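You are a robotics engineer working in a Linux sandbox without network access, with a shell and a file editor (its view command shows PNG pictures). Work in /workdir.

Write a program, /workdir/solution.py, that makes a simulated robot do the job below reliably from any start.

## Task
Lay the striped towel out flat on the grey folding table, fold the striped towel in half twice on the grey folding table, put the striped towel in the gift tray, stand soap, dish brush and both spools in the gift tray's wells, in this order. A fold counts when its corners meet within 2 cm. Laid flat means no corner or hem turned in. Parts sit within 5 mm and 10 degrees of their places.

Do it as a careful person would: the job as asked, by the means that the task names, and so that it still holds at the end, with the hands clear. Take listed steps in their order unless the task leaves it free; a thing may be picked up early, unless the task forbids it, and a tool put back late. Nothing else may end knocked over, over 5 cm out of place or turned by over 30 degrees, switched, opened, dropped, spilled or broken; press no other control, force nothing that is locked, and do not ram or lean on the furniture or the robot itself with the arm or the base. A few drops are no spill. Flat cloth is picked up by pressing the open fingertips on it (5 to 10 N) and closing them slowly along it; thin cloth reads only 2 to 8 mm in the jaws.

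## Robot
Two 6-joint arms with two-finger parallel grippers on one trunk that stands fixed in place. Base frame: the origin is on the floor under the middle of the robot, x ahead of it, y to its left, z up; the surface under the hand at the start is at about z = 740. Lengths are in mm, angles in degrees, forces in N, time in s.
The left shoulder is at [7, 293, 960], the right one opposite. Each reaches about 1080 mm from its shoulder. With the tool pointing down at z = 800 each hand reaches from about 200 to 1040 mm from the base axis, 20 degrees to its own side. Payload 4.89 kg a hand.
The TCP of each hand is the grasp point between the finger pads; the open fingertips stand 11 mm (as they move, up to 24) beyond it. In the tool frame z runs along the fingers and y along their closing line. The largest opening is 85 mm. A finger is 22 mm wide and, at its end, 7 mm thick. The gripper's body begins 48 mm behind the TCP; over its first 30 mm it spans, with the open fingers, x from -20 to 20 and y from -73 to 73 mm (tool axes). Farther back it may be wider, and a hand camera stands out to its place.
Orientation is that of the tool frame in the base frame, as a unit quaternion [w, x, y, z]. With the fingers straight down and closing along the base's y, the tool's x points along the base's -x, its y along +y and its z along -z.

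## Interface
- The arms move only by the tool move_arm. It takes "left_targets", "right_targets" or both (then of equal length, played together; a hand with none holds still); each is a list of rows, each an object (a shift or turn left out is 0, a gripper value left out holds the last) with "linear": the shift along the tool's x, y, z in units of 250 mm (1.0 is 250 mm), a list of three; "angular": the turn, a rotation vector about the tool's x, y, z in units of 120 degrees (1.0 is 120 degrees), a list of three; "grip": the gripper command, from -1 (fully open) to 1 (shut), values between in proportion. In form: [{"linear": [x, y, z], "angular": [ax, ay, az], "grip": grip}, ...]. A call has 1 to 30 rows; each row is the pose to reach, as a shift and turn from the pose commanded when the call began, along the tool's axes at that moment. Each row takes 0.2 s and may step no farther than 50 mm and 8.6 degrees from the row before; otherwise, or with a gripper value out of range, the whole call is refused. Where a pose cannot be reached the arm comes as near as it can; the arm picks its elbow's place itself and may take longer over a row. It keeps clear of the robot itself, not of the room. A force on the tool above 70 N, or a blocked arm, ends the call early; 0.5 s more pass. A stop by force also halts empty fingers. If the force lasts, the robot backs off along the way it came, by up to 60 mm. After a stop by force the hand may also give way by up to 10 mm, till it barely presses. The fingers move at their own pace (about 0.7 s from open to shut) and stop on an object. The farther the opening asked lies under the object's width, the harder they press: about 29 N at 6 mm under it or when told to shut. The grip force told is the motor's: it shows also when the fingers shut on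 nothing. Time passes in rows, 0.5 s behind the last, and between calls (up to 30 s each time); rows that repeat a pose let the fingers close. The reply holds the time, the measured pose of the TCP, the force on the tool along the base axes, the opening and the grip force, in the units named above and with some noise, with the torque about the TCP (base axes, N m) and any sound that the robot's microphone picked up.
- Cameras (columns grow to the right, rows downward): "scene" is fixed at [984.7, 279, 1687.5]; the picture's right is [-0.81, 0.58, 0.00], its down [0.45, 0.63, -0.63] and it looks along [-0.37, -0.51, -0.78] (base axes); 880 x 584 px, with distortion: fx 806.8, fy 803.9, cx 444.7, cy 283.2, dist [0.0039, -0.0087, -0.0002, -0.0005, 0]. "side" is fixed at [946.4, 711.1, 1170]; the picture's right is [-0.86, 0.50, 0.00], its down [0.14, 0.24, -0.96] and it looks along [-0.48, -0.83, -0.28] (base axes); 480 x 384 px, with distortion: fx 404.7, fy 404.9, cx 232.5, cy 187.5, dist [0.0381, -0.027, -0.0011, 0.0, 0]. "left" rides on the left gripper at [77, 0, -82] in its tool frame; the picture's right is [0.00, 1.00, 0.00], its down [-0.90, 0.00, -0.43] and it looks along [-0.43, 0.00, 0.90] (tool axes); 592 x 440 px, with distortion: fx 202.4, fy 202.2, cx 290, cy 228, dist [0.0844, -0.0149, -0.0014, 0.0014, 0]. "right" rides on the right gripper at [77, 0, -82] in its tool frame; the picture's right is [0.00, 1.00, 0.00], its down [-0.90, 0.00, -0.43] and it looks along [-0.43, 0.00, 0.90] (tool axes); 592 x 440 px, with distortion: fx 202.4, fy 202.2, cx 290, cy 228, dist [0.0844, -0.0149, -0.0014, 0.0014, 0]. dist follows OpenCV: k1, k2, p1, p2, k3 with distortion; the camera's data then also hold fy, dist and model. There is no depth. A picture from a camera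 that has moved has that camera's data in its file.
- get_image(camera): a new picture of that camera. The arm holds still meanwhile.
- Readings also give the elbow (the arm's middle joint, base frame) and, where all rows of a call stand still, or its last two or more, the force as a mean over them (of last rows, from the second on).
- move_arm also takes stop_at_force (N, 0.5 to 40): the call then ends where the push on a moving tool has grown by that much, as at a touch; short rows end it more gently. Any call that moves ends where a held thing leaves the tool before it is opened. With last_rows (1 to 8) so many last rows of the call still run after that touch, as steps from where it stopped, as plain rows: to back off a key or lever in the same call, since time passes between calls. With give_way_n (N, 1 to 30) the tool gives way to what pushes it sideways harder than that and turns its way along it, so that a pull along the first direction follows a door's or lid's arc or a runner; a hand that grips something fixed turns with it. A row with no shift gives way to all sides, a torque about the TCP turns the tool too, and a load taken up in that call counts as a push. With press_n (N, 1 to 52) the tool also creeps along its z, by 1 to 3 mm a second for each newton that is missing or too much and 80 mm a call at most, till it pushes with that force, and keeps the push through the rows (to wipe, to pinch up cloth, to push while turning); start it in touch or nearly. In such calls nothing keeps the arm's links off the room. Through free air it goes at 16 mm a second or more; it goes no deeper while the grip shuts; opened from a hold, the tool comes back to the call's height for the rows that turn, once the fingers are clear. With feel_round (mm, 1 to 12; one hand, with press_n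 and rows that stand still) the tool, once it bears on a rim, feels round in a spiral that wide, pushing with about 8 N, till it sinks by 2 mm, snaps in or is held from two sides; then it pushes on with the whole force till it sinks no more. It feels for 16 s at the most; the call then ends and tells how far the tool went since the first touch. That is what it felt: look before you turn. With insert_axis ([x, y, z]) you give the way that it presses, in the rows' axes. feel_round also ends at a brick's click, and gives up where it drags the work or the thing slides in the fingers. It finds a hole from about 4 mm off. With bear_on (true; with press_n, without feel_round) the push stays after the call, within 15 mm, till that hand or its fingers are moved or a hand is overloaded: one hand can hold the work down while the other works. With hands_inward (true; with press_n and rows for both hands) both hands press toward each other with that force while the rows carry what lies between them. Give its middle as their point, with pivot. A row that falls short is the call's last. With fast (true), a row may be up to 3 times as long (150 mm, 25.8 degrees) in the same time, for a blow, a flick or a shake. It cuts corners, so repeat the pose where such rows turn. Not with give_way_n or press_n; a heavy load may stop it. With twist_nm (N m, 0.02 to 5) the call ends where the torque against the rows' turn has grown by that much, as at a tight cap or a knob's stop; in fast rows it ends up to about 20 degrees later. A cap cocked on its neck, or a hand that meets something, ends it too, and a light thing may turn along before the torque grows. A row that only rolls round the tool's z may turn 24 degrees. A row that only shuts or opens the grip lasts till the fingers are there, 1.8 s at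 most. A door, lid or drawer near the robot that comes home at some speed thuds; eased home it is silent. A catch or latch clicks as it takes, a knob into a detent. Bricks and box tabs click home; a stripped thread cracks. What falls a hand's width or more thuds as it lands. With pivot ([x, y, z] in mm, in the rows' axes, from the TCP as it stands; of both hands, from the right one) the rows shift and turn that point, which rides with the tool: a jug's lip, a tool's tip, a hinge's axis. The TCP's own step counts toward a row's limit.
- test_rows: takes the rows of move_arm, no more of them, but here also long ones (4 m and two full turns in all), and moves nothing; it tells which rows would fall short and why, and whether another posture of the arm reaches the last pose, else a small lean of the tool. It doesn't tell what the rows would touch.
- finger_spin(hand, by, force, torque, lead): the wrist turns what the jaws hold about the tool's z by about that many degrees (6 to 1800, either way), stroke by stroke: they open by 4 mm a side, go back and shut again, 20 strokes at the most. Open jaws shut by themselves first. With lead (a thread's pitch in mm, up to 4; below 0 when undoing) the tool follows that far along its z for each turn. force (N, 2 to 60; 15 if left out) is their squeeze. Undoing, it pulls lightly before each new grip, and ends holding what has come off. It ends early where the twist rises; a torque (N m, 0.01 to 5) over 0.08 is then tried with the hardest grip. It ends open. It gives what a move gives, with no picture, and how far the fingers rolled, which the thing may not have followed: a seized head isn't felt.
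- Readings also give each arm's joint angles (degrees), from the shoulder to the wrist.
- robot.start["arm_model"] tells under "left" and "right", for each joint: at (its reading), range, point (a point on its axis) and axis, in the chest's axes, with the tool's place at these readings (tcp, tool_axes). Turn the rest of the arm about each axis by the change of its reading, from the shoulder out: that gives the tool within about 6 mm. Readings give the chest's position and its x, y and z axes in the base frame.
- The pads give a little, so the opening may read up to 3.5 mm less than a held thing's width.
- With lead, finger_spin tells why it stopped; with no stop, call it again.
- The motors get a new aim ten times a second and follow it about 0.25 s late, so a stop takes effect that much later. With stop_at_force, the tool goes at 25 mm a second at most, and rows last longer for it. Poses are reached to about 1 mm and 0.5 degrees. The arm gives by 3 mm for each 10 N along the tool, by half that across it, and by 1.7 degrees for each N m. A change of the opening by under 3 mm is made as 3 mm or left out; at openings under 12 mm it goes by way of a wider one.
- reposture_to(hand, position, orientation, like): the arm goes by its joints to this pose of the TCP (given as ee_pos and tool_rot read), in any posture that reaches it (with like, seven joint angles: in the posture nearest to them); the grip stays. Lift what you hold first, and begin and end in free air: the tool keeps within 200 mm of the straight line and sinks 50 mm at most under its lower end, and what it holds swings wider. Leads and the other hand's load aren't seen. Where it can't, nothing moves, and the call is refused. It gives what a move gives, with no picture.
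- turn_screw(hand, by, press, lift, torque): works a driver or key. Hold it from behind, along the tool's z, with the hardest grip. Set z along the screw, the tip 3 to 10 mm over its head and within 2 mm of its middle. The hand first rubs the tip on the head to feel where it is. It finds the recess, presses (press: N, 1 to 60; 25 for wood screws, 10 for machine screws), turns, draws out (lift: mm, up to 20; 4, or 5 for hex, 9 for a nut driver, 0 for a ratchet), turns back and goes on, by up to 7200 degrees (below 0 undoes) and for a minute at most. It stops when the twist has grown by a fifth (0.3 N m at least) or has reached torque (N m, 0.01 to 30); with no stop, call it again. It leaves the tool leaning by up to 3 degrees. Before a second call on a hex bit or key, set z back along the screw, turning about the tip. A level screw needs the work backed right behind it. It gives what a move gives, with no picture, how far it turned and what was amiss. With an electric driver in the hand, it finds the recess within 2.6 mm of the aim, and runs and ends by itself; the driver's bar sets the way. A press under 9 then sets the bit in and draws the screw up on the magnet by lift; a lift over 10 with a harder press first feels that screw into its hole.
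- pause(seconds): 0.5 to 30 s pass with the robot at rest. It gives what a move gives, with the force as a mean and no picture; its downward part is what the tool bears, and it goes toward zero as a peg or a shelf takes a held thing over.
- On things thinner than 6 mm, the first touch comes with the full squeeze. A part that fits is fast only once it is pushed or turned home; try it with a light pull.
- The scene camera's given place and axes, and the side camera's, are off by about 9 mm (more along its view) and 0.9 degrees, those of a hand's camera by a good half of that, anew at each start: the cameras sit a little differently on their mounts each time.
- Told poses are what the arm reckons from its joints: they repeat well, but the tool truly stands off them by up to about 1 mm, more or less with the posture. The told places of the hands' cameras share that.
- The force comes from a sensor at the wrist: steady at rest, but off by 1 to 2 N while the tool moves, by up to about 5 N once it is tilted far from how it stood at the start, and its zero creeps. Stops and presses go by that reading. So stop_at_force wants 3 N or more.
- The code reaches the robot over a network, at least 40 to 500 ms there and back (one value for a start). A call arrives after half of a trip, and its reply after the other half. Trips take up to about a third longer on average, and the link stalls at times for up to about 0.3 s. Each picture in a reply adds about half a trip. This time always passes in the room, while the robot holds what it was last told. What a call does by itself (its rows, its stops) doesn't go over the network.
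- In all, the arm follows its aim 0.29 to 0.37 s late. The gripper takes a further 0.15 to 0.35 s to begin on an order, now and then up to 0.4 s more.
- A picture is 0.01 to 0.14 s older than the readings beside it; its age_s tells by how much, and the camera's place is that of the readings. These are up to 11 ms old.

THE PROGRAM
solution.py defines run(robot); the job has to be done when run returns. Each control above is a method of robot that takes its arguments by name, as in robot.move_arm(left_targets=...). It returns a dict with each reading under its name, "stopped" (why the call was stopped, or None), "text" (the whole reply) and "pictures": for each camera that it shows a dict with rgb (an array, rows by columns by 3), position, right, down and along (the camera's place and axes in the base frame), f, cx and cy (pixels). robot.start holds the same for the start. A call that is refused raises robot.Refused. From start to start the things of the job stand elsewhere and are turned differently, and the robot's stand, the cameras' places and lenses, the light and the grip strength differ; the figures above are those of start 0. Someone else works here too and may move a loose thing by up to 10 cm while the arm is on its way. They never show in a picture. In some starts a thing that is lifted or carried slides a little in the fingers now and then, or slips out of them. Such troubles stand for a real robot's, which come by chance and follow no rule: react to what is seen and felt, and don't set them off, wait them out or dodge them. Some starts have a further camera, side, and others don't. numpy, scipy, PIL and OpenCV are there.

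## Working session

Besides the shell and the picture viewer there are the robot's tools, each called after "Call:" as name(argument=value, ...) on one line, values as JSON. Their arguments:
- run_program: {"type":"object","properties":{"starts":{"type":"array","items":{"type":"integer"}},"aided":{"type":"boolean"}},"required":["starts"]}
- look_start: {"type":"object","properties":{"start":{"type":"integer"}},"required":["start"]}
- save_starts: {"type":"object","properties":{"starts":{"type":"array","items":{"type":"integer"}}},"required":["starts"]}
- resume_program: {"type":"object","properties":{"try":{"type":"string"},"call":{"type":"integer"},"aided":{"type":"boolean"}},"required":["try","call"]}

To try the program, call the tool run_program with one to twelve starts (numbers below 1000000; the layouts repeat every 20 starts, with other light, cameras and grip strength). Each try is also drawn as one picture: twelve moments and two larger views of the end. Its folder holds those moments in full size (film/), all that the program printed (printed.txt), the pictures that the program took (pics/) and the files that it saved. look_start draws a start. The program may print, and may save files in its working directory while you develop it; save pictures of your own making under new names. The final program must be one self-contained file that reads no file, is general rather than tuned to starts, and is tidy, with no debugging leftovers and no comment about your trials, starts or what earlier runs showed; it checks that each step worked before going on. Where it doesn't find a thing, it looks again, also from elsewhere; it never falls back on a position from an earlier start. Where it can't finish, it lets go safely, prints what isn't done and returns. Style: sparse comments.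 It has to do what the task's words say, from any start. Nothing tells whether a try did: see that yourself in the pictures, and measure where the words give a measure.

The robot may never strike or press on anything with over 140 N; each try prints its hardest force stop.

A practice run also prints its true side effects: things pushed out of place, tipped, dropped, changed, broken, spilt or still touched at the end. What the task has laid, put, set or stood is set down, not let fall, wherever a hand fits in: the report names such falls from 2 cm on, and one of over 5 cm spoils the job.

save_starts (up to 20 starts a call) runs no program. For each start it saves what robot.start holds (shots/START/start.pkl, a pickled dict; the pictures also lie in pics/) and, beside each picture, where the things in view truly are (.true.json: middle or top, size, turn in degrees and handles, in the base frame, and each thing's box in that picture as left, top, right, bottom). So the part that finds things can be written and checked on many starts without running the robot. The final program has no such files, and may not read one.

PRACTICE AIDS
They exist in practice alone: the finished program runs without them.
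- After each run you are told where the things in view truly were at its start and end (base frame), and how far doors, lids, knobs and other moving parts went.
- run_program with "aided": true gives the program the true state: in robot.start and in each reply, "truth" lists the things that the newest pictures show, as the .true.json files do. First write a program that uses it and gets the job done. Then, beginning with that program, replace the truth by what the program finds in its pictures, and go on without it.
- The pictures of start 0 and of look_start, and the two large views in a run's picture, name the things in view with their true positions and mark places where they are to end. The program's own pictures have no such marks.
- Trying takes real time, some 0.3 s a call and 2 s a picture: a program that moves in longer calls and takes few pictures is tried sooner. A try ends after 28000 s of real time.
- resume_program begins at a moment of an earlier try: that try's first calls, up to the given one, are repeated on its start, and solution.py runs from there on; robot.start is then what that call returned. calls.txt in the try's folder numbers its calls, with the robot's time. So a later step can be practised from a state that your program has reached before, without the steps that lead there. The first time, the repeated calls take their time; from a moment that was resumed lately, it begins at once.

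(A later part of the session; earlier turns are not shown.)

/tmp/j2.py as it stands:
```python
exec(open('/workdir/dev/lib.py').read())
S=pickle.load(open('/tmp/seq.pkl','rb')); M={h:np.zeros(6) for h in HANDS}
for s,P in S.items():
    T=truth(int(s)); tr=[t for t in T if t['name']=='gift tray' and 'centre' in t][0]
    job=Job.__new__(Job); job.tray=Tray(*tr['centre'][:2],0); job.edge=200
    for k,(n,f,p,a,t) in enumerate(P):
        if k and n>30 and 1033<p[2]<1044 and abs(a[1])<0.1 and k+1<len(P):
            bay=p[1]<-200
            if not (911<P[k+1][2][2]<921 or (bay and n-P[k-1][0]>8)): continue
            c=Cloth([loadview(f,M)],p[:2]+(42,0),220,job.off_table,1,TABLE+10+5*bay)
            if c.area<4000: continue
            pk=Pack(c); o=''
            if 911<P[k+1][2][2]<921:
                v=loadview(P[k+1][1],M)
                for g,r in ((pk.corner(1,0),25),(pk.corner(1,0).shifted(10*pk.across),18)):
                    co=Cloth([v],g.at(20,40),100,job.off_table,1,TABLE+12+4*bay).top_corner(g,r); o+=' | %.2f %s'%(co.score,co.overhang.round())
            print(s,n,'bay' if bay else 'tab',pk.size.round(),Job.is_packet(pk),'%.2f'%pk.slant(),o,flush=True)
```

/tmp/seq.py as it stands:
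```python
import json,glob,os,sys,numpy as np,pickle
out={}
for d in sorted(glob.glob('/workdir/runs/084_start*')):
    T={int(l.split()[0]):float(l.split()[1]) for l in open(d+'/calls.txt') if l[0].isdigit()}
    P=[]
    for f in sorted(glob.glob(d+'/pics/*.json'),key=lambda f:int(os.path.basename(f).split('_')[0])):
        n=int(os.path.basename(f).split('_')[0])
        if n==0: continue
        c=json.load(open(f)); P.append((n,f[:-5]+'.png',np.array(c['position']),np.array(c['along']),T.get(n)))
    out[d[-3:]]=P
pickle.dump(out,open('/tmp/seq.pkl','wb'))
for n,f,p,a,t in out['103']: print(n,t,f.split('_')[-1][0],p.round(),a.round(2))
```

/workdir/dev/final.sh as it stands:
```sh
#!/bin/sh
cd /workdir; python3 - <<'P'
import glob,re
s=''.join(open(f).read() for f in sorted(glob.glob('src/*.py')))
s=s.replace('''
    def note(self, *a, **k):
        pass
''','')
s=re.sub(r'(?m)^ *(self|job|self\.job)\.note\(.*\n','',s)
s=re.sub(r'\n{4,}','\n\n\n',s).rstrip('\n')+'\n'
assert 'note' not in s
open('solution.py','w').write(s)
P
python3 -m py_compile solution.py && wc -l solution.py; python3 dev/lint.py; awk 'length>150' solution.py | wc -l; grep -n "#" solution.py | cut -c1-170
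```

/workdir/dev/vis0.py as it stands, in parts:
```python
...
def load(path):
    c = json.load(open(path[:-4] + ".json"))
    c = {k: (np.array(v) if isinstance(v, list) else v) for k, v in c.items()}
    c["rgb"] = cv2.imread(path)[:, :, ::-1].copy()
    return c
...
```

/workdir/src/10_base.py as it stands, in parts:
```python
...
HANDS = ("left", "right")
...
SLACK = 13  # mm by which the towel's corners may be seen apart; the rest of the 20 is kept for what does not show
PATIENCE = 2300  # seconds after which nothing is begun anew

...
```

```bash
cd /workdir; sed -i 's/^PATIENCE = 2300/PATIENCE = 8000/' src/10_base.py; sh dev/final.sh; sed -i 's/084_start/085_start/; $d' /tmp/seq.py; python3 /tmp/seq.py; time python3 /tmp/j2.py; python3 - <<'E'
import pickle
S=pickle.load(open('/tmp/seq.pkl','rb'))
for s in ('138','100'):
    print(s)
    for n,f,p,a,t in S[s]:
        if 230<n<350: print(n,t,f.split('_')[-1][0],p.round(),a.round(2))
E
```

```text
1641 solution.py
0
17:SLACK = 13  # mm by which the towel's corners may be seen apart; the rest of the 20 is kept for what does not show
18:PATIENCE = 8000  # seconds after which nothing is begun anew
1102:        # The last bit goes back and inward, which sweeps the hanging corners out from under the hem.
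1140:                # Cloth that is tucked under the towel comes free when the towel is turned over.
1201:        # A slight shear this way brings the lower layer of the first fold out to the far hem, where it has to be pinched.
1352:        # What is off along the hems stays hidden inside the packet, so it is judged here, and more strictly.
1375:            # The hems trail over the tray's rim, which keeps them from being tucked under.
1610:            # A part that shows nowhere else may be stuck in its well.
100 364 bay [186. 114.] True 0.01  | 0.97 [-1. 13.] | 0.97 [-1. 13.]
101 240 tab [193. 119.] True 0.01  | 0.97 [ 0. 11.] | 0.97 [ 0. 11.]
101 260 bay [193. 121.] True 0.01  | 0.96 [-0. 13.] | 0.96 [-1. 13.]
105 208 tab [186. 112.] True 0.01  | 0.82 [ 0. 10.] | 0.82 [ 0. 10.]
105 226 tab [189. 113.] True 0.00  | 0.90 [-0. 10.] | 0.90 [ 0. 10.]
105 246 bay [190. 111.] True 0.00  | 0.93 [-0. 10.] | 0.93 [ 0. 10.]
106 188 tab [197. 116.] True 0.01  | 0.98 [-1.  9.] | 0.98 [-1.  9.]
106 209 bay [200. 114.] True 0.00  | 0.97 [-1.  9.] | 0.97 [-1.  9.]
107 217 tab [191. 116.] True 0.00  | 0.96 [-0.  9.] | 0.96 [-0.  9.]
107 237 bay [191. 105.] True 0.00  | 0.96 [ 0. 10.] | 0.96 [ 0. 10.]
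109 839 tab [195. 122.] True 0.01  | 0.73 [9. 9.] | 0.73 [10.  9.]
109 856 tab [198. 123.] True 0.01  | 0.81 [ 13. -23.] | 0.66 [10. 11.]
109 1000 tab [196. 122.] True 0.00  | 0.76 [27.  9.] | 0.69 [20.  9.]
109 1018 bay [195. 120.] True 0.01  | 0.87 [ 2. 10.] | 0.87 [ 2. 10.]
111 806 tab [193. 116.] True 0.00  | 0.90 [ 1. 10.] | 0.89 [ 0. 10.]
111 824 bay [197. 115.] True 0.00  | 0.92 [-1.  9.] | 0.92 [-1.  9.]
138 274 tab [192. 135.] True 0.00  | 0.87 [-1. -5.] | 0.87 [-1. -5.]
138 291 tab [193. 127.] True 0.01  | 0.88 [-1.  0.] | 0.88 [-1.  0.]
138 311 bay [191. 124.] True 0.00  | 0.87 [-1.  2.] | 0.87 [-1.  2.]
138
234 429.6 r [ 541.   74. 1030.] [ 0.43  0.   -0.9 ]
237 433.4 l [441. 171. 910.] [ 0.43 -0.   -0.9 ]
239 442.8 l [447.  -6. 909.] [ 0.43  0.   -0.9 ]
241 449.3 l [686. 178. 908.] [ 0.43 -0.   -0.9 ]
243 454.6 l [692.   1. 909.] [ 0.43 -0.   -0.9 ]
250 467.5 l [575. 246. 926.] [ 0.25 -0.42 -0.87]
256 479.8 r [ 492.   79. 1039.] [ 0.43 -0.   -0.9 ]
272 516.1 r [ 546.   75. 1035.] [ 0.44 -0.   -0.9 ]
274 518.0 r [ 514.   73. 1037.] [ 0.43 -0.   -0.9 ]
276 519.9 l [482. 158. 916.] [ 0.42 -0.   -0.91]
291 548.1 r [ 546.   76. 1036.] [ 0.43 -0.   -0.9 ]
293 550.0 l [517. 164. 914.] [ 0.43 -0.   -0.9 ]
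295 554.3 r [ 583. -311. 1054.] [ 0.43 -0.   -0.9 ]
311 581.6 r [ 515. -311. 1041.] [ 0.43 -0.01 -0.9 ]
313 584.1 l [ 483. -224.  916.] [ 0.43  0.   -0.9 ]
315 586.1 r [ 433. -424. 1058.] [ 0.43 -0.19 -0.88]
317 588.0 r [ 572. -340. 1064.] [ 0.43 -0.01 -0.9 ]
319 589.9 r [ 714. -435. 1058.] [ 0.43 -0.18 -0.88]
321 593.3 r [ 853. -360. 1066.] [ 0.43 -0.01 -0.9 ]
323 598.0 r [ 619. -568.  953.] [-0.03 -0.07 -1.  ]
334 620.9 r [ 812. -436.  996.] [ 0.6  -0.35 -0.71]
336 622.9 r [ 743. -313. 1025.] [ 0.39 -0.18 -0.9 ]
338 625.0 r [ 672.  -78. 1026.] [ 0.39 -0.18 -0.9 ]
340 629.1 r [ 603. -425. 1017.] [ 0.39 -0.36 -0.85]
342 632.4 r [ 424. -352. 1025.] [ 0.39 -0.19 -0.9 ]
345 634.6 r [ 765. -156.  933.] [-0.01 -0.43 -0.9 ]
100
241 487.2 l [ 519.  195. 1090.] [ 0.43 -0.   -0.91]
242 487.3 r [ 522.  -45. 1084.] [ 0.43 -0.   -0.9 ]
261 524.2 l [ 517.  195. 1091.] [ 0.43  0.   -0.9 ]
262 525.9 r [ 523.  -46. 1085.] [ 0.43  0.   -0.91]
264 529.0 l [ 513.  197. 1092.] [ 0.44  0.   -0.9 ]
265 531.1 r [ 518.  -41. 1084.] [ 0.44  0.   -0.9 ]
268 539.3 l [ 384.  198. 1092.] [ 0.43 -0.   -0.9 ]
269 539.5 r [ 388.  -42. 1085.] [ 0.43 -0.   -0.9 ]
271 541.8 l [400. 276. 905.] [ 0.43  0.   -0.9 ]
272 544.9 r [ 404. -116.  898.] [ 0.43  0.   -0.91]
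274 547.4 l [662. 271. 905.] [ 0.43  0.   -0.9 ]
275 547.5 r [ 668. -121.  897.] [ 0.43 -0.   -0.9 ]
282 564.4 l [405. 275. 906.] [ 0.43  0.   -0.9 ]
283 566.1 r [ 403. -116.  899.] [ 0.43  0.   -0.9 ]
285 569.8 l [667. 266. 904.] [ 0.43  0.   -0.9 ]
286 573.2 r [ 668. -120.  898.] [ 0.43  0.   -0.9 ]
288 577.5 l [ 517.  195. 1091.] [ 0.43  0.   -0.9 ]
289 580.8 r [ 521.  -44. 1084.] [ 0.44 -0.   -0.9 ]
291 587.4 l [ 515.  195. 1092.] [ 0.42 -0.01 -0.91]
293 592.2 r [ 518.  -45. 1085.] [ 0.43  0.   -0.9 ]
295 596.8 l [ 384.  195. 1091.] [ 0.43  0.   -0.9 ]
296 598.5 r [ 389.  -45. 1086.] [ 0.42 -0.   -0.91]
309 625.7 r [ 531.   76. 1024.] [ 0.43 -0.   -0.9 ]
311 633.1 l [420. 166. 909.] [ 0.43 -0.   -0.9 ]
313 637.6 l [425.  -5. 909.] [ 0.43  0.   -0.9 ]
315 640.4 l [666. 171. 910.] [ 0.43 -0.   -0.9 ]
317 642.5 l [671.  -0. 909.] [ 0.43 -0.   -0.9 ]
324 656.5 l [553. 243. 926.] [ 0.23 -0.42 -0.87]
330 667.5 r [ 472.   83. 1032.] [ 0.43 -0.01 -0.9 ]
345 699.5 r [ 550.   76. 1029.] [ 0.43 -0.   -0.9 ]
347 701.5 l [518. 167. 915.] [ 0.43 -0.   -0.9 ]
349 703.5 r [ 536. -311. 1048.] [ 0.43  0.   -0.9 ]
real	0m8.560s
user	0m8.370s
sys	0m0.227s
```

View /workdir/runs/085_start138/film.png

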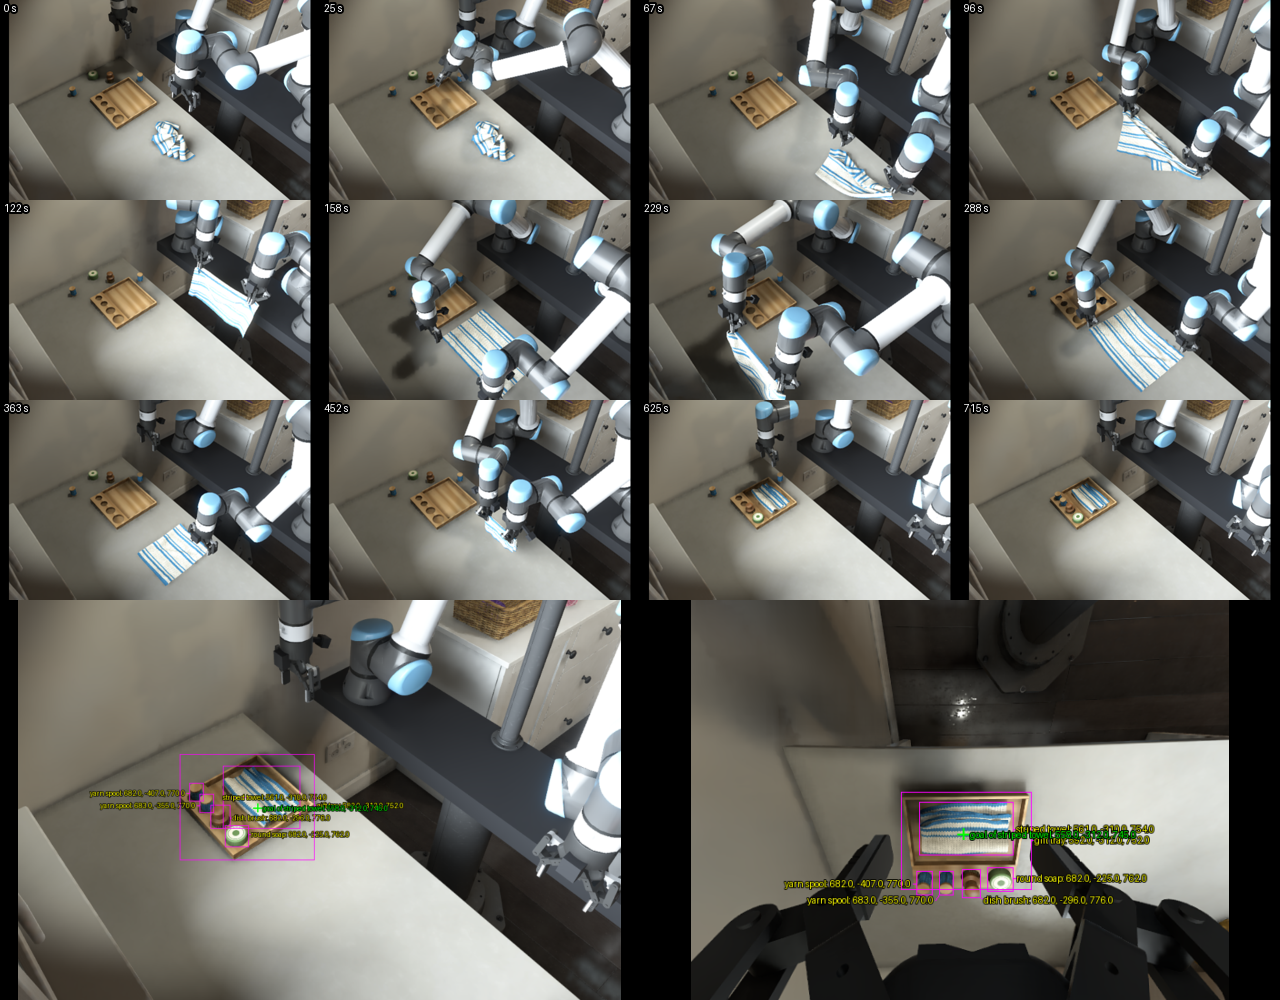

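View /workdir/runs/085_start137/film.png

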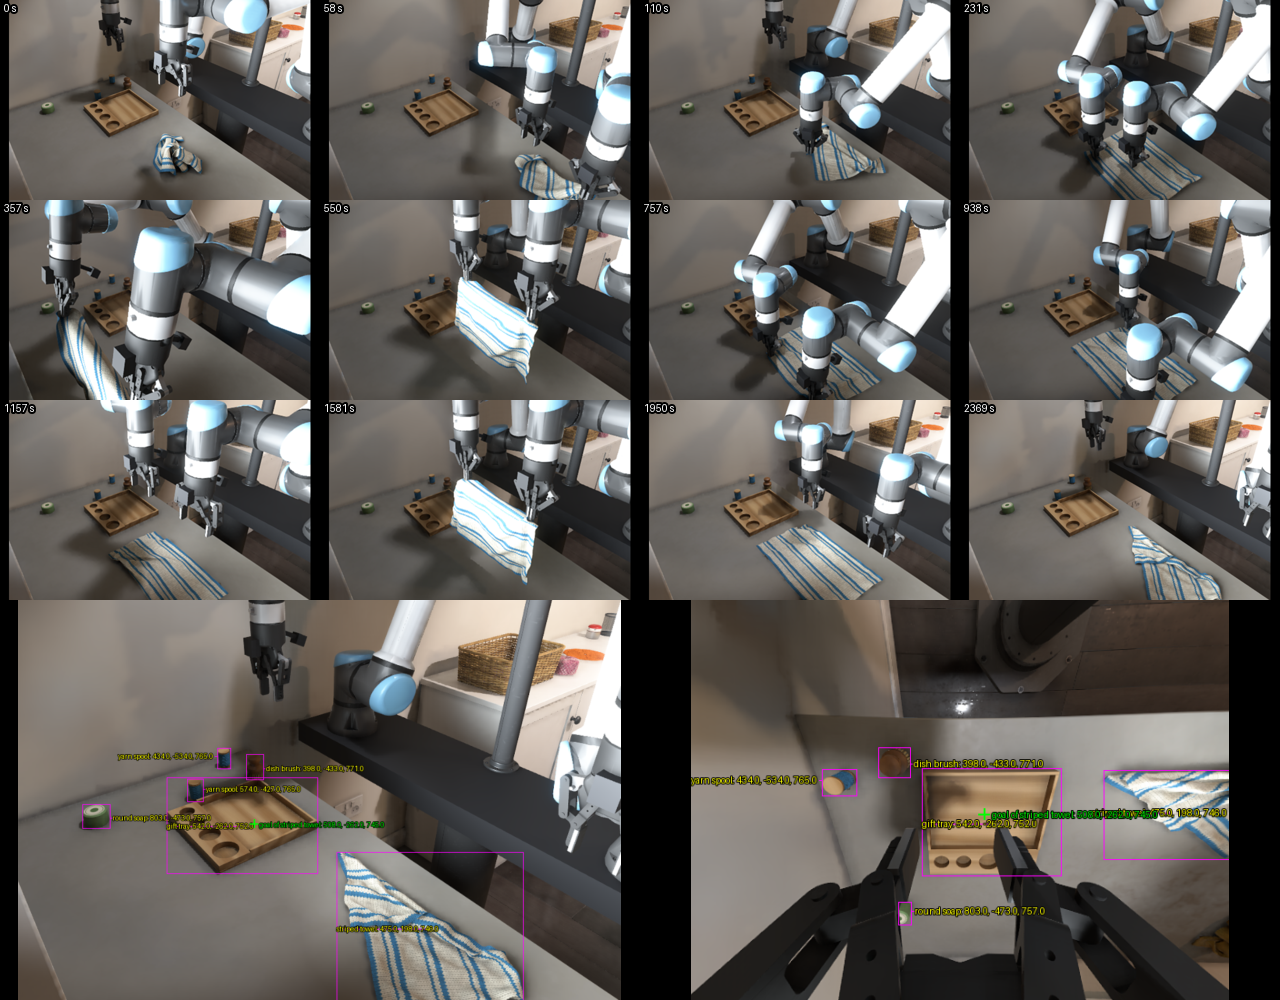

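```bash
cd /workdir; python3 - <<'E'
from PIL import Image
import glob
L=[('138',256),('138',276),('138',293),('138',313),('100',347),('100',366),('101',262),('106',211),('107',239)]
W=Image.new('RGB',(3*600,3*520))
for i,(s,n) in enumerate(L):
    f=glob.glob('runs/085_start%s/pics/%03d_*.png'%(s,n))
    if not f: print('no',s,n); continue
    im=Image.open(f[0]).crop((130,40,430,300)).resize((600,520),Image.LANCZOS)
    W.paste(im,(i%3*600,i//3*520))
W.save('/tmp/o.png')
E
cat > /tmp/j3.py <<'E'
exec(open('/workdir/dev/lib.py').read())
S=pickle.load(open('/tmp/seq.pkl','rb')); M={h:np.zeros(6) for h in HANDS}
print(len(S['137']))
prev=None
for n,f,p,a,t in S['137']:
    pass
import re
L=[l.split() for l in open('/workdir/runs/085_start137/calls.txt') if l[0].isdigit()]
print([ (l[0],l[1],l[3:]) for l in L if l[3] not in ('move_arm','get_image') or len(l)>4])
E
python3 /tmp/j3.py; head -3 runs/085_start137/calls.txt; ls runs/085_start137/film; sed -n 257,372p src/60_job.py
```

```text
no 100 366
445
[('1059', '1742.8', ['reposture_to']), ('1061', '1745.4', ['reposture_to'])]
1 2.0 s move_arm
2 2.1 s get_image
3 3.4 s move_arm
00_0s.png
01_58s.png
02_110s.png
03_231s.png
04_357s.png
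05_550s.png
06_757s.png
07_938s.png
08_1157s.png
09_1581s.png
10_1950s.png
11_2369s.png
            if ring is not None:
                ring, under = self.smooth(ring, 4 + attempt / 6, 2 * (attempt > 7))
                plan = ring is not None and self.plan_fold(ring)
                if plan:
                    self.hung = 0
                    return plan
                cloth, under = self.see_towel(), under or stalls == 1
            corners = cloth.corners()
            stalls, best = (0, cloth.area) if cloth.area > 1.04 * best else (stalls + 1, best)
            good = [c for c in corners if c.score > 0.85]
            pairs = [(a.score + b.score + length(a.xy - b.xy) / LONG + 0.2 * (a.whole + b.whole), (a, b))
                     for a, b in combinations(good, 2) if a.hem == b.hem and 190 < length(a.xy - b.xy) < LONG + 20]
            for corner in good:
                end, run = cloth.hem_end(corner)
                if run > 290:
                    pairs.append((corner.score + 0.7 + run / LONG, (corner, end)))
            side, gaining = 0, narrow < 2 and stalls < (5 if best > 0.85 * LONG * WIDE else 2)
            for _, ends in sorted(pairs, key=lambda p: 0.05 * (p[1][0].hem == last) - p[0]) if gaining else ():
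                side = self.take_pair(cloth, ends, 30 if stalls and best < 0.65 * LONG * WIDE else 40)
                if side or rig.aim["left"][6] == 0:
                    self.note("pair %s %s side %d under %d" % (ends[0].xy, ends[1].xy, side, under))
                    last = ends[0].hem
                    break
            if side:
                # Cloth that is tucked under the towel comes free when the towel is turned over.
                span = self.stretch_and_lay(-side if under else side, over=under)
                narrow = narrow + 1 if span < 265 and best > 0.7 * LONG * WIDE and not under else 0
            elif rig.aim["left"][6] > 0:
                places = [(c.at(32, 15), c.along) for c in corners if c.score > 0.86]
                places += [cloth.spot(tip, 44) for tip in (*cloth.tips(), cloth.points.mean(0))]
                self.hung, stalls, best, last, narrow = self.hung + 1, 0, 0, None, 0
                if self.hang_out(places, (self.hung - 1) // 2) and self.take_trailing_tip():
                    self.stretch_and_lay(1, across=True)
            self.put_down()
        raise Trouble("the towel could not be laid flat")

    def unfold(self):
        """Opens a folded towel by its two uppermost corners, which share a hem: a small, light pinch takes one layer alone."""
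        rig = self.rig
        for opening in (27, 30):
            pack = Pack(self.see_towel())
            if pack.size[0] > 0.6 * LONG or abs(pack.along[0]) > 0.5:
                return
            if self.tray.distance(pack.middle) < 30:
                self.carry_packet(pack)
                pack = Pack(self.see_towel())
            top = self.top_corner(pack.corner(1, 0), TABLE + 10)
            below = top.shifted(-np.clip(top.overhang, 0, 20) / 2 @ [top.along, top.inward])
            first, *seconds = (pose(at_height(c.at(inset + w / 2, 13), TABLE + 40), bearing(c.along) + 90, opening=w)
                               for c, inset, w in ((top, 3, opening), (below, 8, 30), (below, 12, 36)))
            aside = pose(at_height(top.at(122, 132), TABLE + 85), first[3])
            legs = {**rig.HOME, "right": first}, {"right": aside}, {"left": moved(seconds[1], 70 * Z, 36)}, {"left": seconds[1]}
            if rig.clearance(*legs, skip=1, enough=0) < 0:
                return
            rig.travel(**{**rig.HOME, "right": moved(first, 50 * Z, opening)})
            held = self.pinch({"right": (first, (0, 0))}, 6, thick=True)
            self.note("unfold first %.1f" % rig.width("right"))
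            if held:
                rig.move({"right": moved(first, 25 * Z)}, {"right": aside}, pace=25)
                for second in seconds:
                    rig.move({"left": moved(second, 50 * Z, second[6])}, hold=3)
                    if self.pinch({"left": (second, (0, 0))}, 7, thick=True):
                        self.note("unfold second %.1f" % rig.width("left"))
                        self.stretch_and_lay(1)
                        break
            self.put_down()
            if held:
                return

    def close_ups(self, places, level=TABLE + 2):
        """The cloth round each of the places as seen from close above; None where no hand gets there."""
        rig, found = self.rig, [None] * len(places)
        for pair in np.argsort([p[0] for p in places]).reshape(-1, 2):
            hands = dict(zip(HANDS, sorted(pair, key=lambda i: -places[i][1])))
            goals = {h: rig.view_pose(at_height(places[i], level), 165) for h, i in hands.items()}
            if rig.clearance(goals, skip=1) > 15:
                rig.travel(TABLE + 60, **goals)
                views = {i: rig.look(h) for h, i in hands.items()}
            else:
                options = {i: [(k, 165, 0, (lean, 0)) for lean in (0, -20, 20) for k in (h, HANDS[h == "left"])] for h, i in hands.items()}
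                views = {i: rig.look_at(at_height(places[i], level), ways) for i, ways in options.items()}
            for i, view in views.items():
                found[i] = view and Cloth([view], places[i], 100, step=1, level=level)
        return found

    def smooth(self, sheet, slack, retries):
        """Strokes the open towel flat and square; gives its corners or None, and whether a corner is caught under it."""
        # A slight shear this way brings the lower layer of the first fold out to the far hem, where it has to be pinched.
        ring = sheet - np.outer((0, 8, 8, 0), X[:2])
        full = np.linalg.norm(ring[:, None] - ring, axis=2)
        cuts, vain, shortfalls = np.full(4, np.inf), np.zeros(4, int), np.full((4, 4), np.inf)
        for _ in range(10):
            cloths = self.close_ups(ring)
            seen = [cloth and next((c for c in cloth.corners()
                                    if c.score > 0.8 and length(c.xy - p) < 45 and c.inward @ (sheet.mean(0) - p) > 60), None)
                    for cloth, p in zip(cloths, sheet)]
            whole = [i for i, c in enumerate(seen) if c and c.whole]
            if None in cloths or not whole:
                break
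            sheet = sheet + np.median([seen[i].xy - sheet[i] for i in whole], axis=0)
            ring = np.array([c.xy if i in whole else p for i, (c, p) in enumerate(zip(seen, sheet))])
            short = np.triu(full - np.linalg.norm(ring[:, None] - ring, axis=2)) - 3 * np.isfinite(shortfalls)
            self.note("smooth %s whole %s" % (short[np.triu_indices(4, 1)].round(), whole))
            inner = ring + 12 * np.array([unit(sheet.mean(0) - p) for p in ring])
            if len(whole) < 4:
                gaps = {i: min(cloths[i].points - ring[i], key=length, default=vec(99, 0)) for i in set(range(4)) - set(whole)}
                i, cut = max(gaps.items(), key=lambda g: length(g[1]))
                self.note("flap %d %s" % (i, cut))
                vain[i] += length(cut) > 0.75 * cuts[i] - 1
                if length(cut) > 50 or vain[i] > retries:
                    return None, cuts[i] < np.inf
                cuts[i] = length(cut)
                way = heading(bearing(cut + (inner[i] - ring[i]) / 2) + (0, 25, -25)[vain[i]])
                flap = (2 * length(cut) + 8) * way
                pin = ring[i] + 240 * unit(way + unit(inner[i] - ring[i]))
                done = self.stroke([ring[i] + flap, pin], [-flap - 4 * way, vec(0, 0)], 4 + vain[i].item())
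```

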